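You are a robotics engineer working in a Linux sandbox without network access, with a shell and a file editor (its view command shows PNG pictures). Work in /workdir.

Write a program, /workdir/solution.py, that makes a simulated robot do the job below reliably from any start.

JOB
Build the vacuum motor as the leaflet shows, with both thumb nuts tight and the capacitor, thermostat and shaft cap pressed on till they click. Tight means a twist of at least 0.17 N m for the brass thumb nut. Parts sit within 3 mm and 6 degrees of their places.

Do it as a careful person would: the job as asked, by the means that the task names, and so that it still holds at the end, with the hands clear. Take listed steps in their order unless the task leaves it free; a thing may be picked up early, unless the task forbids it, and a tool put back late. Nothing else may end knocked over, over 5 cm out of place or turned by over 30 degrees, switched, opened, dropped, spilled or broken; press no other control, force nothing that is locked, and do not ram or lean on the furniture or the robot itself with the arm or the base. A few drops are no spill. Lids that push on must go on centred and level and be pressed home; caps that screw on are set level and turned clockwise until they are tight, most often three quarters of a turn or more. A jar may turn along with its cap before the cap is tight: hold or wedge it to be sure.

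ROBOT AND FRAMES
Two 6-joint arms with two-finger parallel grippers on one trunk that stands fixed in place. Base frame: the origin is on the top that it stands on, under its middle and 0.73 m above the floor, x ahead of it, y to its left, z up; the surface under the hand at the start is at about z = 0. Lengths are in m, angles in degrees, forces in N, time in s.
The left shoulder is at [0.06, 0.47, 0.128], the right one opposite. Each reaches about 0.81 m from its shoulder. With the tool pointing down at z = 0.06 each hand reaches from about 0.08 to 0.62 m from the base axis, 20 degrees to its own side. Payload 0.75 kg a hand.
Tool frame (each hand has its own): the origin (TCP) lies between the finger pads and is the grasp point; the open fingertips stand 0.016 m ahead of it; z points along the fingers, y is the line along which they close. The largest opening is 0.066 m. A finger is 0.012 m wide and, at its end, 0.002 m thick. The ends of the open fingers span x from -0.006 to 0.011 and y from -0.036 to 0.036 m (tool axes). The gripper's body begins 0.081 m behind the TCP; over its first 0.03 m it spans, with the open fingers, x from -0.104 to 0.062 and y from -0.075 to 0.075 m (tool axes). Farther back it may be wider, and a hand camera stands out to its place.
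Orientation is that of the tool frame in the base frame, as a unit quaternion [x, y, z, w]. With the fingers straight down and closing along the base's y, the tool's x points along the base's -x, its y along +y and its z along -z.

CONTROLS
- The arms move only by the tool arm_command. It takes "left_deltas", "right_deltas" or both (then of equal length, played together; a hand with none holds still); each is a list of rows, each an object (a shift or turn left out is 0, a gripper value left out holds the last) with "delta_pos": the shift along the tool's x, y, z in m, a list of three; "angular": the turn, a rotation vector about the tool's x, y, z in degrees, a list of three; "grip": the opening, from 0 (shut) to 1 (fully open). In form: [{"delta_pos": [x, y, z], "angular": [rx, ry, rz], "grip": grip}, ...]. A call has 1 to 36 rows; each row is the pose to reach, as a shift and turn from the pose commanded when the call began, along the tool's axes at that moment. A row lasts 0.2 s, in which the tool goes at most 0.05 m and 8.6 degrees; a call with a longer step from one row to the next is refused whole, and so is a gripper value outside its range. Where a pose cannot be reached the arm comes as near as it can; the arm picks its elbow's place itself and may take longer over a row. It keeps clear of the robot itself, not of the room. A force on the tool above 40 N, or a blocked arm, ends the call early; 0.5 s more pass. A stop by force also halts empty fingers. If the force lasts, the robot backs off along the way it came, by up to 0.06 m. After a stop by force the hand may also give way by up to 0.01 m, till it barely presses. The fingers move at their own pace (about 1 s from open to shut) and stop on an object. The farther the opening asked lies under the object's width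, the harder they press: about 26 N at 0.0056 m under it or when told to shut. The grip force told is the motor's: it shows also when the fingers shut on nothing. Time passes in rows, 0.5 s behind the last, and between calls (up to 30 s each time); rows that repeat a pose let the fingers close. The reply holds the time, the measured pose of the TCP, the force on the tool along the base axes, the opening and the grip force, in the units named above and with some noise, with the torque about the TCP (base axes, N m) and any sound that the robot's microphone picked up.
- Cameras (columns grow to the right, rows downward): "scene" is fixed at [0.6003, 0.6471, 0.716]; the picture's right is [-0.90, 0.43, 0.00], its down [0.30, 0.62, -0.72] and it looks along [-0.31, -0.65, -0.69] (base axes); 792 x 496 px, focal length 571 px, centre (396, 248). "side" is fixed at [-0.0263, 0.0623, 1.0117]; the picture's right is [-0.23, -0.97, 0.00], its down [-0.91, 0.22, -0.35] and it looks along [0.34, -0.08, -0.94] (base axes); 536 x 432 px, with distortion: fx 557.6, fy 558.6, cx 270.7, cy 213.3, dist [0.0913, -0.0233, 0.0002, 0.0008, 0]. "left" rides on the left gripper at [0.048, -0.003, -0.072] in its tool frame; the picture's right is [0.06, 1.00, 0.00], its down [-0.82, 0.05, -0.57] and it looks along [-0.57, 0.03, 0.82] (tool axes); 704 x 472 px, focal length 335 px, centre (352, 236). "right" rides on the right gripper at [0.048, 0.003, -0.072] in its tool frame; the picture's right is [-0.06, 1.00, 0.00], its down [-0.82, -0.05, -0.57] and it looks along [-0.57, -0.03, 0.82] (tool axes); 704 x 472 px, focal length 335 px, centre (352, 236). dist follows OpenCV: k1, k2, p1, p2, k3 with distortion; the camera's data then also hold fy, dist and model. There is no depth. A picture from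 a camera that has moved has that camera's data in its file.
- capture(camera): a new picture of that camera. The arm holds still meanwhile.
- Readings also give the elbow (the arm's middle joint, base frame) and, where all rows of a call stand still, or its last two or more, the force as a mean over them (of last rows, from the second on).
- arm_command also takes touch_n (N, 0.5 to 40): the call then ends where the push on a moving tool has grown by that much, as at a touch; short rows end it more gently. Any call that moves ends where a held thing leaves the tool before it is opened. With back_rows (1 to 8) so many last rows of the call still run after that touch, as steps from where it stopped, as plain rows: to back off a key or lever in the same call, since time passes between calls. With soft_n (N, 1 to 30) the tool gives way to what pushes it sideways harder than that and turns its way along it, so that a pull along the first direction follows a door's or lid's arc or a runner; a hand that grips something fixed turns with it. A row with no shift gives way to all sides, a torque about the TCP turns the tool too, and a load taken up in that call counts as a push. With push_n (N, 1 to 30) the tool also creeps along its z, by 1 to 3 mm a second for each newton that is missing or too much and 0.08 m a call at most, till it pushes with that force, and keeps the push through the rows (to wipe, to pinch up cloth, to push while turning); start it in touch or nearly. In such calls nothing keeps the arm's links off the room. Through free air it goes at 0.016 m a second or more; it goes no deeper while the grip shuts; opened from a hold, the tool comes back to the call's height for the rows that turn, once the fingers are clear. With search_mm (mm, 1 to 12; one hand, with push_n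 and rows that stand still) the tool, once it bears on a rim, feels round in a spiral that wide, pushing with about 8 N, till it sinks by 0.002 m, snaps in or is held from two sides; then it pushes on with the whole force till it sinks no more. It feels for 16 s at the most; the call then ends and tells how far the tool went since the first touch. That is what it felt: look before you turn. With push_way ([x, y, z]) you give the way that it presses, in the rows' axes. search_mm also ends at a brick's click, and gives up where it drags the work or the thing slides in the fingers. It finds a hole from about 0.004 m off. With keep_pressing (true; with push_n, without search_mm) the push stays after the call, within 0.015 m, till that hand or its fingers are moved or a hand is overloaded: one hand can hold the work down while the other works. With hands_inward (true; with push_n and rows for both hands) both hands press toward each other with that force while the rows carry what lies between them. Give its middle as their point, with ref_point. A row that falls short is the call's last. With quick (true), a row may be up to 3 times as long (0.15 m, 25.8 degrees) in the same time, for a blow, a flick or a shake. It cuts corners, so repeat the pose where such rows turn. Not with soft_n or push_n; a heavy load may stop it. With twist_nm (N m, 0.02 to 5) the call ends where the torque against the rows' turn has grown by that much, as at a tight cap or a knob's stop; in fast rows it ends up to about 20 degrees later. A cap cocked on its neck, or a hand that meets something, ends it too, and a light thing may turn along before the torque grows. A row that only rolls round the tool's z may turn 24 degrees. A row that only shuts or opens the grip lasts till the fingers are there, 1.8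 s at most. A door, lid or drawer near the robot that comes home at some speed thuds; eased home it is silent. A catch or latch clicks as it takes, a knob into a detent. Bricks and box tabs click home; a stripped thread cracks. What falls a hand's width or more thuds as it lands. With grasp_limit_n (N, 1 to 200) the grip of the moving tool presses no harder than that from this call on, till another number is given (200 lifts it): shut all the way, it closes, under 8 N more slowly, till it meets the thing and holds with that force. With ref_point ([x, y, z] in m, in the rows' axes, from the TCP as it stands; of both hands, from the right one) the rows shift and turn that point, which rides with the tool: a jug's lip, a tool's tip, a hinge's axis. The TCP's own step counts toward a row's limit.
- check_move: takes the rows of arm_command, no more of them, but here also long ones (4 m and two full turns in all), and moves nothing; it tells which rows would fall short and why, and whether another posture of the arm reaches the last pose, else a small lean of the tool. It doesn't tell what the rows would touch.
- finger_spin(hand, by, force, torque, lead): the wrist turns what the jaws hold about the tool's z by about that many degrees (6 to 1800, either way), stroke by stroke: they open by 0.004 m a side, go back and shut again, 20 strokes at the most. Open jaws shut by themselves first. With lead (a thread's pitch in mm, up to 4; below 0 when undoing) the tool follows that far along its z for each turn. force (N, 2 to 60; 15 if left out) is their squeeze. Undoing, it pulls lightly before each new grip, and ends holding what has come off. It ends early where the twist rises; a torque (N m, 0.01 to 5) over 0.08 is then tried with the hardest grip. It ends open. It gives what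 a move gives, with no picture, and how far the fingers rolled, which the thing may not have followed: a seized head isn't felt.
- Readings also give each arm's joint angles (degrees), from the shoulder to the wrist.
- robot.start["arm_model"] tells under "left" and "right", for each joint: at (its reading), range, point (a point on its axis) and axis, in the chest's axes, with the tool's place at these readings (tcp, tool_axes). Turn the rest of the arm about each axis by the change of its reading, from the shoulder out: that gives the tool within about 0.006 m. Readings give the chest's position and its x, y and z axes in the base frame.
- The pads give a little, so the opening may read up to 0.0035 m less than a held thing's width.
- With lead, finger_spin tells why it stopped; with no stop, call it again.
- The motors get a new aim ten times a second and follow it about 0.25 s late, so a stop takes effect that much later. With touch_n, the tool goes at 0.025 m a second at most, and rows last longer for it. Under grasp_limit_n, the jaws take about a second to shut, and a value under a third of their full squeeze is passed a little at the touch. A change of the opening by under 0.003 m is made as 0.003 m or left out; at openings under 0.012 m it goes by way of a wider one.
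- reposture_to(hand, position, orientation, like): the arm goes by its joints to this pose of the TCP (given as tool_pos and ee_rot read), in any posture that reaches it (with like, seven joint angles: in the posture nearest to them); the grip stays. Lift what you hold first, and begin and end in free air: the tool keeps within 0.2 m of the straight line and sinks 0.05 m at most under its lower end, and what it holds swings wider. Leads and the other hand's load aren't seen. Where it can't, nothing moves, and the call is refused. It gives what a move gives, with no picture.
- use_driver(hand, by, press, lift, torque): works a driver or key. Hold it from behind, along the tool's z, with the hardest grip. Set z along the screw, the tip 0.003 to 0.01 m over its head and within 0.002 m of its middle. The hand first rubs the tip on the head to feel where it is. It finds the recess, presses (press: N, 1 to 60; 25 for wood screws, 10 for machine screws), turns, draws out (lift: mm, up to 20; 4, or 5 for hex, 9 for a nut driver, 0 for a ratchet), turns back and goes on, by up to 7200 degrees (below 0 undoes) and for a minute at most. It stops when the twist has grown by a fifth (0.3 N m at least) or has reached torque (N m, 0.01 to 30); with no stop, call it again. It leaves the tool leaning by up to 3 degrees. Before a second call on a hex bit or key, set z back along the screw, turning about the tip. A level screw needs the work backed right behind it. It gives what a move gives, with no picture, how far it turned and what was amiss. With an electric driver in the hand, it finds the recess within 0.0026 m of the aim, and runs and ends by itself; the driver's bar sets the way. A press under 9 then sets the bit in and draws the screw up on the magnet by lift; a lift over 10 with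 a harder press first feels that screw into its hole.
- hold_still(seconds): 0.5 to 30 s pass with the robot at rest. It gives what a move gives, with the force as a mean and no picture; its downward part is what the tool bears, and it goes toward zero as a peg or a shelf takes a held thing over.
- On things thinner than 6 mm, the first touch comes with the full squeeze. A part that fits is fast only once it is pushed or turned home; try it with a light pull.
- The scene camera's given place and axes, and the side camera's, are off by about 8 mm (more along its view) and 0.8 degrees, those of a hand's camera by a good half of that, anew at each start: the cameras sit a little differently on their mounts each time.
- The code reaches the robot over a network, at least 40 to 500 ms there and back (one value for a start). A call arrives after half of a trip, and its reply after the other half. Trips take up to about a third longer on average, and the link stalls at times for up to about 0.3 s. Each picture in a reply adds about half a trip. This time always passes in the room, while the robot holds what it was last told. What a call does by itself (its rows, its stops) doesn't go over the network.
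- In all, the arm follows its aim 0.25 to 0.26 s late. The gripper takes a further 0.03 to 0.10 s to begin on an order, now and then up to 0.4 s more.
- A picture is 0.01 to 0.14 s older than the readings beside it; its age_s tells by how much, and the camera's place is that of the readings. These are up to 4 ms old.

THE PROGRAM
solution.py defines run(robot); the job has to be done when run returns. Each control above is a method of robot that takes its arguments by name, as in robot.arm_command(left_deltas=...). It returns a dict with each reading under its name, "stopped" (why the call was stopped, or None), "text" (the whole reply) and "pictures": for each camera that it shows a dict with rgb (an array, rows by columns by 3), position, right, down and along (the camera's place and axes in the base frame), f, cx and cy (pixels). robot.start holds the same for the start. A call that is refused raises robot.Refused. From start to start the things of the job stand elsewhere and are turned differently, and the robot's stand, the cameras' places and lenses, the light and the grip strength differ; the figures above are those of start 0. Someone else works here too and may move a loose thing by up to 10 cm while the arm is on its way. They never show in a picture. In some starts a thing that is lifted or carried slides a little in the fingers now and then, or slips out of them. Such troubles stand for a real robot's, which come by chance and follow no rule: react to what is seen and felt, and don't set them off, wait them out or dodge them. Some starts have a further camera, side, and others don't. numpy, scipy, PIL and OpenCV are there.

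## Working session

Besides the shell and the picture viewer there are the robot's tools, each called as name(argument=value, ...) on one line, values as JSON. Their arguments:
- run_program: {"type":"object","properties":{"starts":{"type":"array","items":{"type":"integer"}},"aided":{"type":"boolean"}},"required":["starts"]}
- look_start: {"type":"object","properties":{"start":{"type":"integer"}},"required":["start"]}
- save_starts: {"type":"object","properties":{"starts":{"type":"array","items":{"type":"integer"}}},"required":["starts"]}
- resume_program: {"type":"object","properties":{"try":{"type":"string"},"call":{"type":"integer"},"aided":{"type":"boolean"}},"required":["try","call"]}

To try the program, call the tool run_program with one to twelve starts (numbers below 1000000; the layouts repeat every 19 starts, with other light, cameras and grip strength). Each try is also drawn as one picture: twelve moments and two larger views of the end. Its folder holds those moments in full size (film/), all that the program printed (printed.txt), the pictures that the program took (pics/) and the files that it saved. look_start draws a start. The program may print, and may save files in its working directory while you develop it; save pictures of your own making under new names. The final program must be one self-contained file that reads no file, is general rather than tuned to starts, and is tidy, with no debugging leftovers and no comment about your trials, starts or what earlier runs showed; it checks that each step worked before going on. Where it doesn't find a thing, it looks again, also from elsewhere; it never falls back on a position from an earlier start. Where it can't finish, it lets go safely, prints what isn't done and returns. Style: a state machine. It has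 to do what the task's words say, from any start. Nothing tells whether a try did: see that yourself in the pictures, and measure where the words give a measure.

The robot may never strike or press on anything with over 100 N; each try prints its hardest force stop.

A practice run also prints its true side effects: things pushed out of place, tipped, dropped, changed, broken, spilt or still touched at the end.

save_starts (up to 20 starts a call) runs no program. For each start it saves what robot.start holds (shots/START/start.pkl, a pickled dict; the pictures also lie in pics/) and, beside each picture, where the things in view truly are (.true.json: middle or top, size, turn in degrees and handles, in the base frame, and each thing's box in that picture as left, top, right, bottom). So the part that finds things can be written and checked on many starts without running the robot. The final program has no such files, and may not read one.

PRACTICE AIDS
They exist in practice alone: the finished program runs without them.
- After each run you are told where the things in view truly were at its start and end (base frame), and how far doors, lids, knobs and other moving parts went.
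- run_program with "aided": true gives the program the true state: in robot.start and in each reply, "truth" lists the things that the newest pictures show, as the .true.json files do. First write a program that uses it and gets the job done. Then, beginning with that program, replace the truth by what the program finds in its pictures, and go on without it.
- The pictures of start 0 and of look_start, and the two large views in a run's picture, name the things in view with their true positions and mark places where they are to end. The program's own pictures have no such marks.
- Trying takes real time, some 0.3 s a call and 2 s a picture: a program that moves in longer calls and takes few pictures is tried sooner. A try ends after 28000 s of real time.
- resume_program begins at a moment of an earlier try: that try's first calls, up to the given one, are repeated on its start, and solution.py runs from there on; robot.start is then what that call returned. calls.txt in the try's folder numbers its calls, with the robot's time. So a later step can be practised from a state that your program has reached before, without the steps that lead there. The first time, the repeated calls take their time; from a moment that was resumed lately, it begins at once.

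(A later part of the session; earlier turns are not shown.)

```bash
cd /workdir && cat src/30_parts.py src/35_kinds.py src/60_scene.py src/70_plan.py
```

```text
# ---------------------------------------------------------------- the parts, measured in millimetres

STUD, PIN, DECK = 38, 42.5, 44
STUD_HOLES = [(-STUD, 0, 3.4), (STUD, 0, 3.4)]


def frame_of_blocks(x, y, width, depth, wall, low, high, paint):
    left, right, near, far = x - width / 2, x + width / 2, y - depth / 2, y + depth / 2
    return [block(xs, ys, low, high, paint) for xs, ys in (
        ((left, right), (near, near + wall)), ((left, right), (far - wall, far)),
        ((left, left + wall), (near, far)), ((right - wall, right), (near, far)))]


def windings(low, high):
    pieces = []
    for middle in (90, 270):
        angles = np.radians(middle + np.linspace(-55, 55, 5))
        for a, b in zip(angles, angles[1:]):
            corners = [(r * math.cos(t), r * math.sin(t)) for r, t in ((20.8, a), (27.8, a), (27.8, b), (20.8, b))]
            pieces.append(Solid(low, high, "copper", outline=corners))
    return pieces


def span(sign, a, b):
    return sorted((sign * a, sign * b))


SIDES = (-1, 1)
HOUSING = Shape(
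    disc(127.7, 37.6, DECK, "grey", "steel", bore=9.6), disc(132.2, 10, 37.6, "steel"),
    disc(35.7, DECK, DECK + 4.6, "grey", bore=26.7),
    disc(22.7, DECK, DECK + 5.5, "black", bore=16.5, at=(27, -41.8)),
    *frame_of_blocks(-26, -40.9, 26.3, 19.4, 2.7, DECK, DECK + 5.7, "black"),
    *[disc(5.1, DECK, 143.6, "steel", at=(s * STUD, 0)) for s in SIDES],
    *[disc(6, 143.6, 158, "steel", at=(s * STUD, 0)) for s in SIDES], step=2)
DRUM, SOCKETS = Shape(*HOUSING.solids[:3], step=2), Shape(*HOUSING.solids[3:8])
THERMOSTAT = Shape(disc(15.6, 0, 17, "black"), disc(15.6, 17, 22, "steel"), step=1)
CAPACITOR = Shape(block((-10, 10), (-6.25, 6.25), 0, 24, "yellow"), step=1)
BEARING = Shape(disc(26, 0, 11.8, "steel", bore=21), disc(21, 0.1, 11.7, "red", bore=15),
                disc(15, 0, 11.8, "steel", bore=9.6), step=1)
SPACER = Shape(disc(16, 0, 32, "steel", bore=6.5), step=1)
COIL = Shape(plate([(46, 11), (24.7, 27.7)], 6.5, 29.5, "iron", holes=STUD_HOLES + [(0, 0, 19.5)]),
             *windings(0, 6.5), *windings(29.5, 36))
ARMATURE = Shape(
    disc(9, 0, 22, "steel"), disc(13, 22, 29, "steel"), disc(25, 29, 39, "copper", top=31), disc(35.6, 39, 67, "iron"),
    disc(32.5, 67, 80.6, "copper", top=26), disc(22.3, 80.6, 105.7, "copper"), disc(9, 105.7, 160, "steel"))
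PLATE = Shape(
    plate([(47, 9), (14, 24.1)], 15, 20, "brown", holes=STUD_HOLES + [(0, 0, 12.75)]),
    *[block((-12.1, 12.1), span(s, 20, 52), 15, 20, "brown") for s in SIDES],
    *[block(span(t, 8.5, 11.7), span(s, 16.2, 46), 20, 24.4, "brown") for s in SIDES for t in SIDES],
    *[disc(3.8, 20, 34, "brass", at=(0, s * PIN)) for s in SIDES],
    *[disc(16, 0, 15, "brown", at=(s * STUD, 0), bore=6.8) for s in SIDES])
BRUSH = Shape(disc(16, 0, 17.8, "black", bore=5.5), block((-8, 8), (-24.5, -6), 0, 18, "brass"),
              block((-3.2, 3.2), (-29, -24.5), 3, 14, "black"), step=1)
NYLON = Shape(disc(16, 0, 18.6, "white", bore=6.4), step=1)
BRACKET = Shape(
    plate([(49, 10.1), (15, 26.7)], 0, 5.7, "grey", holes=STUD_HOLES + [(0, 0, 7.6)]),
    disc(35.8, 5.7, 10.4, "grey", bore=26.5), *[block((-12, 12), span(s, 21.9, 26.7), 5.7, 13.6, "grey") for s in SIDES])
NUT = Shape(disc(22, 10, 22, "brass", bore=5.8), disc(14.4, 0, 10, "brass", bore=5.8), step=1)
BLADE = np.array([(9.4, -1), (24.5, -1), (24.5, 1), (9.4, 1)])
FAN = Shape(disc(50, 0, 2.5, "white", bore=9.7), disc(19.2, 2.5, 24, "white", bore=9.7),
            *[Solid(2.5, 13.5, "white", outline=BLADE @ about(Z, angle)[:2, :2]) for angle in range(0, 360, 45)])
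CAP = Shape(disc(17.2, 0, 10, "red", bore=9.6), disc(17.2, 10, 12.3, "red"), disc(17.2, 12.3, 14.6, "red", top=13.5), step=1)
STAND = Shape(disc(44, 0, 27, "wood", bore=10.2))


class Kind:
    """A sort of part.

    It looks the same after a turn by period about its z (0: by any angle) and, if it flips, upside down.
    It can rest with any of ups pointing up. keys are the paints that give it away.
    Each grip is the y and z of a place to pinch, the heading along which the fingers close, and the width there.
    """

    def __init__(self, name, count, shape, keys, ups, grips, period=0, flips=False):
        self.name, self.count, self.shape, self.keys = name, count, shape, keys
        self.ups, self.grips, self.period, self.flips = ups, grips, period, flips
        self.over = shift(*shape.centre) @ pose(about(Y, 180)) @ shift(*-shape.centre)

    def postures(self, step):
        """For each way in which it can rest on a level top, rotations that cover its headings."""
        for up in self.ups:
            full = (self.period or step) if abs(up[2]) > 0.99 else 180 if self.flips and self.period < 360 else 360
            yield [about(Z, yaw) @ swing(up, Z) for yaw in np.arange(0, full, step)]

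    @functools.lru_cache(maxsize=None)
    def twins(self, step=10):
        """The poses, in its own frame, in which it looks as it did."""
        turns = [pose(about(Z, angle)) for angle in np.arange(0, 360, self.period or step)]
        return np.array(turns + [twin @ self.over for twin in turns if self.flips])

    def nearest_twin(self, frame, other):
        """Of the poses that look like the frame, the one that is turned least from the other."""
        twins = frame @ self.twins()
        twin = twins[np.argmax((twins[:, :3, :3] * other[:3, :3]).sum((1, 2)))]
        return twin if self.period else pose(swing(other[:3, 2], twin[:3, 2]) @ other[:3, :3], twin[:3, 3])

    def difference(self, a, b):
        """By how many degrees two of its poses differ visibly."""
        return math.degrees(np.linalg.norm(gap(self.nearest_twin(a, b), b)[3:]))


class Thing:
    def __init__(self, kind, frame):
        self.kind, self.frame = kind, frame

    @property
    def centre(self):
        return apply(self.frame, self.kind.shape.centre)


KINDS = {kind.name: kind for kind in (
    Kind("thermostat", 1, THERMOSTAT, ("black", "steel"), (Z, -Z, X), [(0, 18, 90, 15.6)]),
    Kind("capacitor", 1, CAPACITOR, ("yellow",), (Z, X, Y), [(0, 19, 90, 12.5), (0, 19, 0, 20)], 180),
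    Kind("bearing", 2, BEARING, ("red", "steel"), (Z, X), [(0, 9, 90, 26)], 0, True),
    Kind("steel spacer", 2, SPACER, ("steel",), (Z, X), [(0, 23, 90, 16)], 0, True),
    Kind("field coil", 1, COIL, ("copper",), (Z, Y), [(0, 22, 90, 55.4)], 180, True),
    Kind("armature", 1, ARMATURE, ("copper",), (X,), [(0, 91, 90, 22.3), (0, 55, 90, 35.6)]),
    Kind("brush plate", 1, PLATE, ("brown",), (Z, -Z), [(33, 21, 0, 24.2), (33, 21, 180, 24.2)], 180),
    Kind("brush", 2, BRUSH, ("brass",), (Z, X), [(-9, 12, 0, 16), (-9, 12, 180, 16)], 360, True),
    Kind("nylon spacer", 2, NYLON, ("white",), (Z, X), [(0, 12, 90, 16)], 0, True),
    Kind("end bracket", 1, BRACKET, ("grey",), (Z, -Z), [(0, 9, 90, 53.4)], 180),
    Kind("thumb nut", 2, NUT, ("brass",), (Z, -Z, X), [(0, 17, 90, 22)]),
    Kind("fan", 1, FAN, ("white",), (Z, -Z), [(0, 20.5, 90, 19.2)], 45),
    Kind("shaft cap", 1, CAP, ("red",), (Z, -Z, X), [(0, 8.5, 90, 17.2)]),
    Kind("stand", 1, STAND, ("wood",), (Z,), []))}
# ---------------------------------------------------------------- what is known of the bench

MAT_TOP = 0.012
SIGHT = unit(np.array([-0.24, 0, 1]))


def thinned(points, spacing):
    return points[np.unique(np.round(points / spacing).astype(np.int64) @ [1, 1 << 12, 1 << 24], return_index=True)[1]]


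class Scene:
    """The things, the growing motor and the arms' errors, which are estimated with the housing's place."""

    def __init__(self, arms):
        self.arms = arms
        self.things = []
        self.built = [(HOUSING, np.eye(4))]
        self.housing = None
        self.mat = np.array([[0.15, -0.45], [0.50, 0.45]])
        self.place = np.zeros(3)
        self.doubt = np.diag(np.r_[Arm.ERROR_SPREAD, Arm.ERROR_SPREAD, 30, 30, 10] ** 2)
        self.fixtures = [post(0, 0, 0.025, 0, 0.45), post(0, 0, 0.055, 0, 0.025)] + [
            post(*arm.shoulder[:2], radius, low, high) for arm in arms
            for radius, low, high in ((0.115, 0, 0.024), (0.075, 0.024, 0.17))]
        self.keep_out = [post(*arm.shoulder[:2], 0.105, 0.024, 0.19) for arm in arms]

    @staticmethod
    def housing_at(place):
        return pose(about(Z, place[2]), (place[0] * MM, place[1] * MM, MAT_TOP))

    def other(self, arm):
        return self.arms[arm is self.arms[0]]

    def put_housing(self, frame, doubt=(30, 30, 10)):
        self.housing = frame
        self.place = np.r_[frame[:2, 3] / MM, heading(frame[:3, 0])]
        self.doubt[-3:], self.doubt[:, -3:] = 0, 0
        self.doubt[-3:, -3:] = np.diag(np.square(doubt))

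    def find_housing(self, picture, stir=0.0, least=0.5, learn=True, **options):
        """Fits the motor in a picture, given how many millimetres it may have moved, and learns from the fit."""
        arm, size = picture.arm, len(Arm.ERROR_SPREAD)
        first = self.arms.index(arm) * size
        state = np.r_[self.arms[0].errors, self.arms[1].errors, self.place]

        def predict(change):
            values = state + change
            return inverse(arm.tool_at(picture.joints, values[first:first + size]) @ arm.mount) @ self.housing_at(values[-3:])

        doubt = self.doubt + np.diag(np.r_[np.zeros(2 * size), stir, stir, stir] ** 2)
        found, change, doubt = fit_and_learn(picture, self.built, predict, doubt, lambda _: variance(0.4, 0.2), **options)
        if found.score < least or found.shown < 0.2:
            return None
        if learn:
            self.arms[0].errors, self.arms[1].errors, self.place = np.split(state + change, [size, 2 * size])
            self.doubt, self.housing = doubt, self.housing_at(self.place)
        return found

    def calibrate(self, pictures):
        """Learns from the clearest pictures first; returns those in which the housing was found."""
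        fits = [(self.find_housing(picture, slide=60, tries=45, learn=False), picture) for picture in pictures]
        ranked = sorted((pair for pair in fits if pair[0]), key=lambda pair: -pair[0].score)
        return [picture for _, picture in ranked if self.find_housing(picture, slide=60, tries=45, least=0.58)]

    def ground(self, points, margin=0.0):
        """The height of the table or the mat under the points."""
        flat = np.asarray(points)[..., :2]
        return MAT_TOP * ((flat > self.mat[0] - margin) & (flat < self.mat[1] + margin)).all(-1)

    def obstacles(self, ignore=()):
        clouds = [apply(thing.frame, thing.kind.shape.cloud) for thing in self.things if thing not in ignore]
        motor = [apply(self.housing @ place, shape.cloud) for shape, place in self.built if self.housing is not None]
        return thinned(np.vstack(clouds + motor + self.fixtures + self.keep_out), 0.003)

    def headroom(self, points):
        """How far points stay above the bench and short of the leaflet that leans behind the mat."""
        leaflet = (self.mat[1, 0] + 0.015 - points[..., 0]) * 0.88 + points[..., 2] * 0.47
        return np.minimum(points[..., 2] - self.ground(points, 0.003), leaflet).min(-1)

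    def clearance(self, tool, opening, obstacles, load=None):
        """The least distances from the room of the fingers, and of the gripper's body and a (shape, pose) load."""
        fingers, body = hand_distances(obstacles, tool, opening)
        finger_corners, body_corners = hand_corners(opening)
        fingers = min(fingers, self.headroom(apply(tool, finger_corners)) + 0.002)
        body = min(body, self.headroom(apply(tool, body_corners)))
        if load:
            shape, frame = load[0], tool @ load[1]
            outside = abs((obstacles - frame[:3, 3]) @ frame[:3, :3] - shape.centre) - (shape.box[1] - shape.centre)
            body = min(body, outside.T.max(0).min(), self.headroom(apply(frame, shape.cloud)))
        return fingers, body

    def way_out(self, arm, tool, opening, obstacles, load=None):
        """Joint readings along a straight way from a tight place into free air, or None."""
        tight = min(self.clearance(tool, opening, obstacles, load))
        if tight > 0.02:
            return []
        for way in [Z, -tool[:3, 2]] + [unit(up * Z + about(Z, side)[:, 0]) for up in (1, 0.2) for side in range(0, 360, 45)]:
            tools = np.array([shift(*way * length) @ tool for length in np.arange(0.012, 0.2, 0.012)])
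            spare = arm.spare(arm.backward(tools))
            for count, each in enumerate(tools):
                room = min(self.clearance(each, opening, obstacles, load))
                if spare[count] < 0 or room < max(tight - 0.0015, min(0.7 * tight, 0.01)):
                    break
                if room > 0.024:
                    return [arm.joints_for(passed) for passed in tools[:count + 1]]
        return None

    def route(self, arm, goal, opening, load=None):
        """Legs of joint readings that lead to a tool pose clear of everything, or None."""
        obstacles = np.vstack([self.obstacles(), self.other(arm).cloud()])
        out, into = (self.way_out(arm, tool, opening, obstacles, load) for tool in (arm.tool, goal))
        if out is None or into is None:
            return None
        into = into[::-1] + [arm.joints_for(goal)]
        start, end = ([arm.joints] + out)[-1], into[0]

        def free(a, b):
            count = math.ceil(abs(b - a).max() / 2) + 1
            shares = sorted(np.arange(1, count + 1) / count, key=lambda share: abs(share - 0.5))
            return all(min(self.clearance(arm.tool_at(a + share * (b - a)), opening, obstacles, load)) > 0.017 for share in shares)

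        def raised(joints, height):
            tool = arm.tool_at(joints)
            inward = unit((arm.shoulder - tool[:3, 3]) * [1, 1, 0])
            for back in (0, 0.02, 0.04, 0.07, 0.1):
                higher = arm.joints_for(shift(*(inward * back + Z * height)) @ tool)
                if arm.spare(higher) > -2 and abs(higher - joints).max() < 60:
                    return [higher]
            return []

        hub = np.r_[start[0], -22, 100, 0, 85, start[5]], np.r_[end[0], -22, 100, 0, 85, end[5]]
        heights = (0, 0.05, 0.11, 0.2)
        for up, down in sorted(itertools.product(heights, heights), key=sum):
            for middle in ([], list(hub)):
                path = [start] + (raised(start, up) if up else []) + middle + (raised(end, down) if down else []) + [end]
                if all(free(a, b) for a, b in zip(path, path[1:])):
                    return [leg for leg in (out, path[1:], into[1:]) if leg]
        return None


def viewpoint(arm, target, distance, axes):
    """The tool pose that shows the target in the clear part of the picture, just beyond the fingertips."""
    return pose(axes, target - axes @ (distance * SIGHT + arm.mount[:3, 3]))


# ---------------------------------------------------------------- choosing arm, grasp and resting places

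class Grasp:
    """A way to hold a part: frame is the tool's pose in the part's frame, bite how far the tips pass the pinch."""

    def __init__(self, grip, lean, bite):
        y, z, across, width = grip
        axes = tool_axes(lean, across - 90)
        self.frame = pose(axes, np.array([0, y, z]) * MM - axes @ (TIP - bite * MM * Z))
        self.grip, self.width, self.lean = grip, width * MM, lean
        self.cost = (5 - bite) / 6


@functools.lru_cache(maxsize=None)
def grasps_of(kind):
    leans = [lean for lean in range(-180, 180, 5) if lean % 10 == 0 or lean % 45 == 0]
    grasps = [Grasp(grip, lean, bite) for grip in kind.grips for lean in leans for bite in (5, 3, 1)]
    return [grasp for grasp in grasps if hand_distances(kind.shape.cloud, grasp.frame, grasp.width + 0.003).min() > 0]


class Site:
    """A place at which a part is taken or left: the hand must be free there and up to rise above it."""

    def __init__(self, scene, kind, frame, obstacles, rise=0.045, slack=0.014, least=0.002, leans=(-58, 58)):
        self.scene, self.kind, self.frame, self.rise, self.slack, self.least = scene, kind, frame, rise, slack, least
        self.leans, self.known, self.stances = leans, {}, {}
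        self.frames = frame @ kind.twins()
        away = np.linalg.norm((obstacles - frame[:3, 3])[:, :2], axis=1)
        close = (away < 0.07) & (obstacles[:, 2] > frame[2, 3] - 0.025)
        self.obstacles = np.vstack([obstacles[close], thinned(obstacles[~close & (away < 0.26)], 0.008)])

    def opening(self, grasp):
        return min(grasp.width + self.slack, OPENING)

    def strains(self, arm):
        """For each grasp and each of the part's like poses, how awkward it is for the arm; infinite if out of reach."""
        if arm not in self.known:
            tools = self.frames @ np.array([grasp.frame for grasp in grasps_of(self.kind)])[:, None]
            leans, askew = np.degrees(np.arctan2(-tools[..., 2, 0], -tools[..., 2, 2])), abs(tools[..., 2, 1])
            usable = (leans > self.leans[0] - 2) & (leans < self.leans[1] + 2) & (askew < 0.55)
            joints = arm.joints_for(np.array([tools[usable], shift(z=self.rise) @ tools[usable]]), 1)
            spare = arm.spare(joints).min(0)
            strain = 4 / np.maximum(spare, 1) + abs(joints[0, :, 3]) / 120 + abs(joints[0, :, 5]) / 500
            self.known[arm] = 2 * askew + abs(leans - 12) / 80 + np.where(usable, 0, np.inf)
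            self.known[arm][usable] += np.where(spare > 2, strain, np.inf)
        return self.known[arm]

    def stance(self, arm, index):
        """The cost of the best of the part's like poses for this arm and grasp, and that pose."""
        if (arm, index) not in self.stances:
            best, strains = (math.inf, None), self.strains(arm)[index]
            for twin in np.argsort(strains):
                if strains[twin] + 0.4 < best[0]:
                    frame, grasp = self.frames[twin], grasps_of(self.kind)[index]
                    cost, over = strains[twin] + self.crowding(frame, grasp), shift(z=self.rise) @ frame @ grasp.frame
                    if cost < best[0] and self.scene.way_out(arm, over, self.opening(grasp), self.obstacles) is not None:
                        best = cost, frame
            self.stances[arm, index] = best
        return self.stances[arm, index]

    def crowding(self, frame, grasp):
        least = np.ones(2)
        for height in np.linspace(0, self.rise, 2 + int(self.rise / 0.04)):
            least = np.minimum(least, self.scene.clearance(shift(z=height) @ frame @ grasp.frame, self.opening(grasp), self.obstacles))
            if least[0] < self.least or least[1] < 0.006:
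                return math.inf
        return 0.002 / (least[0] - self.least + 0.002) + 0.006 / least[1]


class Move:
    """One arm takes a part at one site and leaves it at another."""

    def __init__(self, arm, index, source, target, cost):
        self.arm, self.grasp, self.source, self.target, self.cost = arm, grasps_of(source.kind)[index], source, target, cost
        self.start, self.end = source.stance(arm, index)[1], target.stance(arm, index)[1]


def best_move(source, target, limit=math.inf):
    """The cheapest move between two sites, if it costs less than the limit."""
    best, own = None, np.array([grasp.cost for grasp in grasps_of(source.kind)])
    for arm in source.scene.arms:
        bounds = own + source.strains(arm).min(1)
        if bounds.min() < limit:
            bounds += target.strains(arm).min(1)
            for index in np.argsort(bounds):
                if bounds[index] + 0.6 < limit and source.stance(arm, index)[1] is not None:
                    cost = own[index] + source.stance(arm, index)[0] + target.stance(arm, index)[0]
                    if cost < limit:
                        best, limit = Move(arm, index, source, target, cost), cost
    return best


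def free_spots(scene, thing, count=6):
    """Places on the bench with the most room, not near each other."""
    grid = np.mgrid[0.10:0.46:0.012, -0.36:0.36:0.012].reshape(2, -1).T
    room = cKDTree(scene.obstacles([thing])[:, :2]).query(grid)[0]
    edge = abs(np.minimum(grid - scene.mat[0], scene.mat[1] - grid).min(1))
    reach = np.min([np.linalg.norm(grid - arm.shoulder[:2], axis=1) for arm in scene.arms], 0)
    size = min(thing.kind.shape.radius, 0.05)
    worth = np.minimum(room - size, 0.055) - 0.06 * abs(grid[:, 1]) - 0.2 * np.maximum(0.3 - reach, 0)
    worth[(edge < size + 0.012) | (room < size + 0.012)] = -np.inf
    spots = []
    while len(spots) < count and worth.max() > -np.inf:
        spots.append(grid[worth.argmax()])
        worth[np.linalg.norm(grid - spots[-1], axis=1) < 0.09] = -np.inf
    return spots


def rests(scene, thing, spot, upright):
    """The sites at which a part can be put down at a spot, upright or on its side."""
    kind, shape, obstacles = thing.kind, thing.kind.shape, scene.obstacles([thing])
    plan = cKDTree(obstacles[np.linalg.norm(obstacles[:, :2] - spot, axis=1) < shape.radius + 0.02, :2])
    for rotations in kind.postures(30):
        for rotation in rotations:
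            if rotation[2, 2] > 0.99 if upright else abs(rotation[2, 2]) < 0.01:
                cloud = (shape.cloud - shape.centre) @ rotation.T
                cloud += [*spot, scene.ground(spot) - cloud[:, 2].min()]
                level = np.ptp(scene.ground(cloud[cloud[:, 2] < cloud[:, 2].min() + 0.014], 0.006)) == 0
                if level and plan.query(cloud[:, :2])[0].min() > 0.01:
                    yield Site(scene, kind, pose(rotation, cloud[0] - rotation @ shape.cloud[0]), obstacles)


def next_move(scene, thing, goal):
    """The move that takes a part to its goal or, if no grasp suits both ends, to a better resting place."""
    source = Site(scene, thing.kind, thing.frame, scene.obstacles([thing]))
    best = best_move(source, goal)
    limit = best.cost - 1.5 if best else math.inf
    if limit < 2.5:
        return best
    spots = free_spots(scene, thing)
    standing = [site for spot in spots for site in rests(scene, thing, spot, True)]
    lying = [site for spot in spots for site in rests(scene, thing, spot, False)]
    for stops, onward in ((standing, [goal]), (lying, [goal]), (lying, standing[:1] + standing[-1:])):
        for stop in stops:
            first = best_move(source, stop, limit)
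            for site in onward if first else ():
                second = best_move(stop, site, limit - first.cost / 2)
                if second and (site is goal or best_move(site, goal)):
                    best, limit = first, (first.cost + second.cost) / 2
            if limit < 2.5:
                break
        if best:
            return best
    return None
```

```bash
cd /workdir && cat src/40_see.py src/10_geom.py; cat lg.sh dbg.py off.py
```

```text
# ---------------------------------------------------------------- pictures

class Picture:
    """A hand camera's picture. Poses that its methods take and give are in the camera's frame."""

    def __init__(self, data, arm=None):
        self.data, self.arm, self.joints, self.width, self.known = data, arm, None, None, (None, None)
        self.rgb = np.asarray(data["rgb"])[..., :3]
        self.focal, self.middle = data["f"], np.array([data["cx"], data["cy"]]) - 0.5
        axes = Rotation.from_matrix(np.c_[data["right"], data["down"], data["along"]]).as_matrix()
        self.read = pose(axes, data["position"])
        self.tone = np.log(cv2.GaussianBlur(self.rgb.astype(np.float32), (0, 0), 0.7) + 25)
        self.free = np.ones(self.rgb.shape[:2], np.uint8)
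        across = cv2.Sobel(self.tone, -1, 1, 0, scale=1 / 8)
        down = cv2.Sobel(self.tone, -1, 0, 1, scale=1 / 8)
        self.slopes = np.dstack([(across * across).mean(2), (across * down).mean(2), (down * down).mean(2)])

    @property
    def camera(self):
        """Where the camera stood, by all that is known of the arm by now."""
        key = self.arm.errors.tobytes(), self.arm.mount.tobytes()
        if self.known[0] != key:
            self.known = key, self.arm.tool_at(self.joints) @ self.arm.mount
        return self.known[1]

    def project(self, points):
        return points[..., :2] / np.maximum(points[..., 2:], 0.005) * self.focal + self.middle

    def rays(self, pixels):
        flat = (np.asarray(pixels, float) - self.middle) / self.focal
        return np.concatenate([flat, np.ones_like(flat[..., :1])], -1)

    @staticmethod
    def sample(layer, pixels, smooth=cv2.INTER_LINEAR):
        flat = pixels.reshape(-1, 2).astype(np.float32)
        padded = np.vstack([flat, np.zeros((-len(flat) % 512 + 512, 2), np.float32)])
        values = cv2.remap(layer, padded.reshape(-1, 512, 2), None, smooth, borderMode=cv2.BORDER_CONSTANT)
        return values.reshape(-1, *layer.shape[2:])[:len(flat)].reshape(*pixels.shape[:-1], *layer.shape[2:])

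    def in_view(self, pixels):
        size = np.array(self.free.shape[::-1])
        inside = ((pixels > 3) & (pixels < size - 4)).all(-1)
        return inside & (self.sample(self.free, pixels, cv2.INTER_NEAREST) > 0)

    def across(self, points, tangents):
        """Unit normals, in the picture, of edges through the points."""
        along = unit(self.project(points + 0.1 * MM * tangents) - self.project(points))
        return np.stack([-along[..., 1], along[..., 0]], -1)

    def contrast(self, pixels, normals):
        """From 0 to 1: how clear an edge with that normal is at each pixel."""
        xx, xy, yy = np.moveaxis(self.sample(self.slopes, pixels), -1, 0)
        u, v = normals[..., 0], normals[..., 1]
        square = xx * u * u + 2 * xy * u * v + yy * v * v
        return np.maximum(2 * square - xx - yy, 0) / (xx + yy + CLEAR_EDGE ** 2)


CLEAR_EDGE = 0.035


def hidden(points, bodies):
    """Which points (camera frame) lie behind one of the bodies, given as (shape, pose)."""
    covered = np.zeros(len(points), bool)
    for shape, frame in bodies:
        centre, rays = apply(frame, shape.centre), unit(points)
        near = ~covered & (np.linalg.norm(np.cross(rays, centre), axis=1) < shape.radius)
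        if near.any():
            back = inverse(frame)
            covered[near] = shape.hides(apply(back, points[near]), back[:3, 3])
    return covered


def visible_edges(picture, members, frame, screens=(), limit=700):
    """The edge samples in sight of rigidly joined (shape, place) members, in their common frame."""
    points, tangents = [], []
    for shape, place in members:
        edge, along = shape.outline(inverse(frame @ place)[:3, 3])
        points.append(apply(place, edge)), tangents.append(along @ place[:3, :3].T)
    points, tangents = np.vstack(points), np.vstack(tangents)
    seen = apply(frame, points)
    keep = (seen[:, 2] > 0.02) & (np.linalg.norm(np.cross(tangents @ frame[:3, :3].T, unit(seen)), axis=1) > 0.3)
    keep[keep] = ~hidden(seen[keep], [(shape, frame @ place) for shape, place in members] + list(screens))
    index = np.flatnonzero(keep)
    index = index[np.linspace(0, len(index) - 1, min(limit, len(index))).astype(int)]
    return points[index], tangents[index]


def edge_scores(picture, points, tangents, frames):
    """For each pose, the mean contrast along the edges and the share of them that is in view."""
    frames = np.asarray(frames)
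    seen = points @ frames[:, :3, :3].transpose(0, 2, 1) + frames[:, None, :3, 3]
    pixels = picture.project(seen)
    normals = picture.across(seen, tangents @ frames[:, :3, :3].transpose(0, 2, 1))
    shown = picture.in_view(pixels)
    return (picture.contrast(pixels, normals) * shown).sum(1) / (shown.sum(1) + 10), shown.sum(1) / max(len(points), 1)


def best_slide(picture, points, tangents, frame, reach, step=1.5):
    """The shift in pixels, up to reach, that lays the edges best on those of the picture."""
    seen = apply(frame, points)
    pixels, normals = picture.project(seen), picture.across(seen, tangents @ frame[:3, :3].T)
    line = np.arange(-(reach // step), reach // step + 1) * step
    slides = np.stack(np.meshgrid(line, line), -1).reshape(-1, 2)
    every = max(1, len(pixels) * len(slides) // 400000)
    moved = pixels[::every] + slides[:, None]
    shown = picture.in_view(moved)
    scores = (picture.contrast(moved, normals[::every]) * shown).sum(1) / (shown.sum(1) + 0.15 * shown.shape[1] + 5)
    return slides[np.argmax(scores * (1 - 0.1 * (slides ** 2).sum(1) / reach ** 2))]


def edge_pulls(picture, points, tangents, frame, reach):
    """For each edge sample: the way in pixels to the nearest clear edge, its weight, and its rate with a nudge."""
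    seen = apply(frame, points)
    pixels, normals = picture.project(seen), picture.across(seen, tangents @ frame[:3, :3].T)
    offsets = np.arange(-2 * reach - 2, 2 * reach + 3) / 2
    along = normals[:, ::-1] * [-1, 1]
    lines = pixels[:, None] + offsets[None, :, None] * normals[:, None]
    profile = sum(picture.sample(picture.tone, lines + k * along[:, None]) for k in (-1.2, 0, 1.2)) / 3
    slope = np.sqrt(((profile[:, 2:] - profile[:, :-2]) ** 2).mean(2))
    before, here, after = slope[:, :-2], slope[:, 1:-1], slope[:, 2:]
    offsets = offsets[2:-2]
    clear = here ** 2 / (here ** 2 + CLEAR_EDGE ** 2) * ((here >= before) & (here > after))
    rows, best = np.arange(len(points)), np.argmax(clear * np.exp(-0.7 * (offsets / reach) ** 2), 1)
    fine = 0.25 * (before - after)[rows, best] / np.minimum((before - 2 * here + after)[rows, best], -1e-6)
    pull = offsets[best] + np.clip(fine, -0.5, 0.5)
    weight = clear[rows, best] * picture.in_view(pixels) * picture.in_view(pixels + pull[:, None] * normals)
    depth = seen[:, 2:]
    rate = np.c_[normals, -(normals * seen[:, :2]).sum(1, keepdims=True) / depth] * picture.focal / depth
    return pull, weight, np.c_[rate, np.cross(seen - frame[:3, 3], rate)]


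def certainty(shifts, turns, axes=np.eye(3)):
    """The information matrix of a nudge known to so many millimetres and degrees along the axes."""
    spreads = np.r_[np.broadcast_to(shifts, 3) * MM, np.radians(np.broadcast_to(turns, 3))]
    both = np.kron(np.eye(2), axes)
    return both @ np.diag(spreads ** -2.0) @ both.T


class Fit:
    """A pose found in a picture: score tells how well the edges agree, shown how much of them is in view."""

    def __init__(self, frame, information, score, shown):
        self.frame, self.information, self.score, self.shown = frame, information, score, shown


def settle(picture, points, tangents, frame, expected, prior, reaches):
    for reach in reaches:
        pull, weight, rate = edge_pulls(picture, points, tangents, frame, reach)
        offset, step = gap(frame, expected), np.zeros(6)
        for _ in range(3):
            trust = weight / (1 + ((pull - rate @ step) / (0.35 * reach)) ** 2) ** 2 / max(2.0, len(points) / 120)
            information = rate.T @ (rate * trust[:, None]) + prior
            step = np.linalg.solve(information, rate.T @ (trust * pull) + prior @ offset)
        frame = nudge(frame, step)
    score, shown = edge_scores(picture, points, tangents, [frame])
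    return Fit(frame, information, score[0], shown[0])


def fit(picture, members, expected, prior, screens=(), slide=0, start=None, tries=0, reaches=(4, 3, 2)):
    """Lays the members' edges on those of the picture, held near the expected pose by the prior.

    slide is how many pixels off the start may be; tries is the number of jolts out of a false rest.
    """
    def merit(found):
        offset = gap(found.frame, expected)
        return found.score - 0.002 * offset @ prior @ offset

    frame = expected if start is None else start
    points, tangents = visible_edges(picture, members, frame, screens, 360)
    if len(points) >= 12 and slide:
        spot = picture.project(apply(frame, points).mean(0))
        moved = picture.rays(spot + best_slide(picture, points, tangents, frame, slide))
        frame = pose(swing(picture.rays(spot), moved)) @ frame
        points, tangents = visible_edges(picture, members, frame, screens, 360)
    if len(points) < 12:
        return Fit(frame, prior, 0.0, 0.0)
    best = settle(picture, points, tangents, frame, expected, prior, reaches)
    chance = np.random.default_rng(0)
    for attempt in range(tries):
        middle = apply(best.frame, np.median(points, 0))
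        aside = np.eye(3) - np.outer(unit(middle), unit(middle))
        pinned = np.c_[aside, np.cross(middle - best.frame[:3, 3], aside).T] / (0.7 * MM)
        leeway = np.linalg.inv(prior + pinned.T @ pinned)
        jolt = np.linalg.cholesky(leeway) @ chance.normal(size=6) * (1.0, 0.5, 0.25)[attempt % 3]
        best = max(best, settle(picture, points, tangents, nudge(best.frame, jolt), expected, prior, reaches), key=merit)
    points, tangents = visible_edges(picture, members, best.frame, screens)
    if len(points) < 12:
        return Fit(frame, prior, 0.0, 0.0)
    return settle(picture, points, tangents, best.frame, expected, prior, (2, 1.5))




def fit_and_learn(picture, members, predict, doubt, noise, **options):
    """One step of a Kalman filter: predict gives the members' pose for a change of the unknowns.

    Returns the fit, the change that it speaks for, and the doubt that is left.
    """
    expected = predict(np.zeros(len(doubt)))
    rate = np.array([gap(expected, predict(change)) for change in 1e-4 * np.eye(len(doubt))]).T / 1e-4
    unsure = rate @ doubt @ rate.T + noise(expected)
    found = fit(picture, members, expected, np.linalg.inv(unsure), **options)
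    gain = doubt @ rate.T @ np.linalg.inv(unsure)
    return found, gain @ gap(expected, found.frame), doubt - gain @ (unsure - np.linalg.inv(found.information)) @ gain.T


def variance(shifts, turns, axes=np.eye(3), pivot=np.zeros(3)):
    """The covariance of a nudge whose turns are about a pivot."""
    lever = np.eye(6)
    lever[:3, 3:] = np.cross(-pivot, np.eye(3))
    return lever @ np.linalg.inv(certainty(shifts, turns, axes)) @ lever.T
import copy
import functools
import itertools
import math
import re

import cv2
import numpy as np
from scipy.optimize import linear_sum_assignment
from scipy.spatial import ConvexHull, cKDTree
from scipy.spatial.transform import Rotation

MM = 0.001
X, Y, Z = np.eye(3)


# ---------------------------------------------------------------- poses

def turn(vector):
    """Rotation matrix of a rotation vector in radians."""
    return cv2.Rodrigues(np.asarray(vector, float))[0]


def turn_vector(rotation):
    return Rotation.from_matrix(rotation).as_rotvec()


def about(axis, degrees):
    """The rotation about a unit axis by one angle or by each of many."""
    x, y, z = axis
    cross, angle = np.array([[0, -z, y], [z, 0, -x], [-y, x, 0]]), np.radians(degrees)[..., None, None]
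    return np.eye(3) + np.sin(angle) * cross + (1 - np.cos(angle)) * (cross @ cross)


def pose(rotation=np.eye(3), position=(0, 0, 0)):
    result = np.zeros(np.shape(rotation)[:-2] + (4, 4))
    result[..., :3, :3], result[..., :3, 3], result[..., 3, 3] = rotation, position, 1
    return result


def shift(x=0.0, y=0.0, z=0.0):
    return pose(position=(x, y, z))


def inverse(frame):
    return np.linalg.inv(frame)


def apply(frame, points):
    return np.asarray(points) @ frame[:3, :3].T + frame[:3, 3]


def unit(vector):
    return vector / (np.linalg.norm(vector, axis=-1, keepdims=True) + 1e-12)


def angle_between(a, b):
    return math.degrees(math.acos(np.clip(unit(a) @ unit(b), -1, 1)))


def swing(a, b):
    """The shortest rotation that takes direction a to direction b."""
    axis = np.cross(a, b)
    if np.linalg.norm(axis) < 1e-9:
        axis = np.cross(a, X if abs(unit(a)[0]) < 0.9 else Y)
    return about(unit(axis), angle_between(a, b))


def nudge(frame, step):
    """The frame shifted by step[:3] and turned about its own origin by step[3:]."""
    return pose(turn(step[3:]) @ frame[:3, :3], frame[:3, 3] + step[:3])


def gap(start, goal):
    """The step that nudges start onto goal."""
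    return np.r_[goal[:3, 3] - start[:3, 3], turn_vector(goal[:3, :3] @ start[:3, :3].T)]


def wrap(degrees, period=360):
    return (degrees + period / 2) % period - period / 2


def heading(vector):
    return math.degrees(math.atan2(vector[1], vector[0]))


#!/bin/bash
# lg.sh run [from] [to] [pattern to exclude]: compact log; glides only while near the motor
grep -v "${4:- fit }" $(ls -d /workdir/runs/$1*|head -1)/log.txt | awk -v a=${2:-0} -v b=${3:-99999} '($1+0>=a && $1+0<=b) || $1+0==0' | grep -v 'glide . miss[^o]*$\|PLAN\|APPROACH\|GRASP\|CHOOSE' | sed 's/  */ /g;s/\[ /[/g;s/ \]/]/g;s/glide . miss.* off /off /;s/ play \[0. 0. 0.\] \[0. 0. 0.\]//;s/ M\[[^]]*\]//' | cut -c1-170
# python3 dbg.py run cols scale n1 n2 ...
from dev import *
import sys
d=sorted(glob.glob(f'runs/{sys.argv[1]}*'))[0];ims=[]
for n in sys.argv[4:]:
    f=glob.glob(f'{d}/dbg/{int(n):04d}_*.jpg')
    if f: im=np.array(Image.open(f[0]).convert('RGB'))
    else: im=cv2.resize(np.array(Image.open(glob.glob(f'{d}/pics/{int(n):03d}_*.png')[0]).convert('RGB')),None,fx=2,fy=2)
    im=np.ascontiguousarray(im[:720,304:1104]);cv2.putText(im,n,(10,50),0,1.6,(255,255,0),3);ims.append(im)
sheet(ims,int(sys.argv[2]),'v/a.png',float(sys.argv[3]))
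"offline: load src+harness, restore a snapshot"
from dev import *
import sys,types
def boot(run,n):
    mod=types.ModuleType('sol');sys.modules['sol']=mod;g=mod.__dict__
    for f in sorted(glob.glob('/workdir/src/*.py'))+['/workdir/harness.py']: exec(compile(open(f).read(),f,'exec'),g)
    g['LOG']=lambda *a:print(*a)
    g['ROBOT']=types.SimpleNamespace(n=0,t=0)
    d=sorted(glob.glob(f'/workdir/runs/{run}*'))[0]
    job,state=g['unsnap'](f'{d}/snap/{n}.pkl',None);g['JOB']=job
    return mod,job,d
def picture(m,job,d,name,width=None):
    f=glob.glob(f'{d}/pics/{name}*.png')[0][:-4];a=job.arms['right' in f.split('/')[-1]]
    p=m.Picture(load(f),a);p.joints=a.backward(p.read@m.inverse(a.nominal_mount));p.width=width or a.width
    return a.mask_fingers(p)
```

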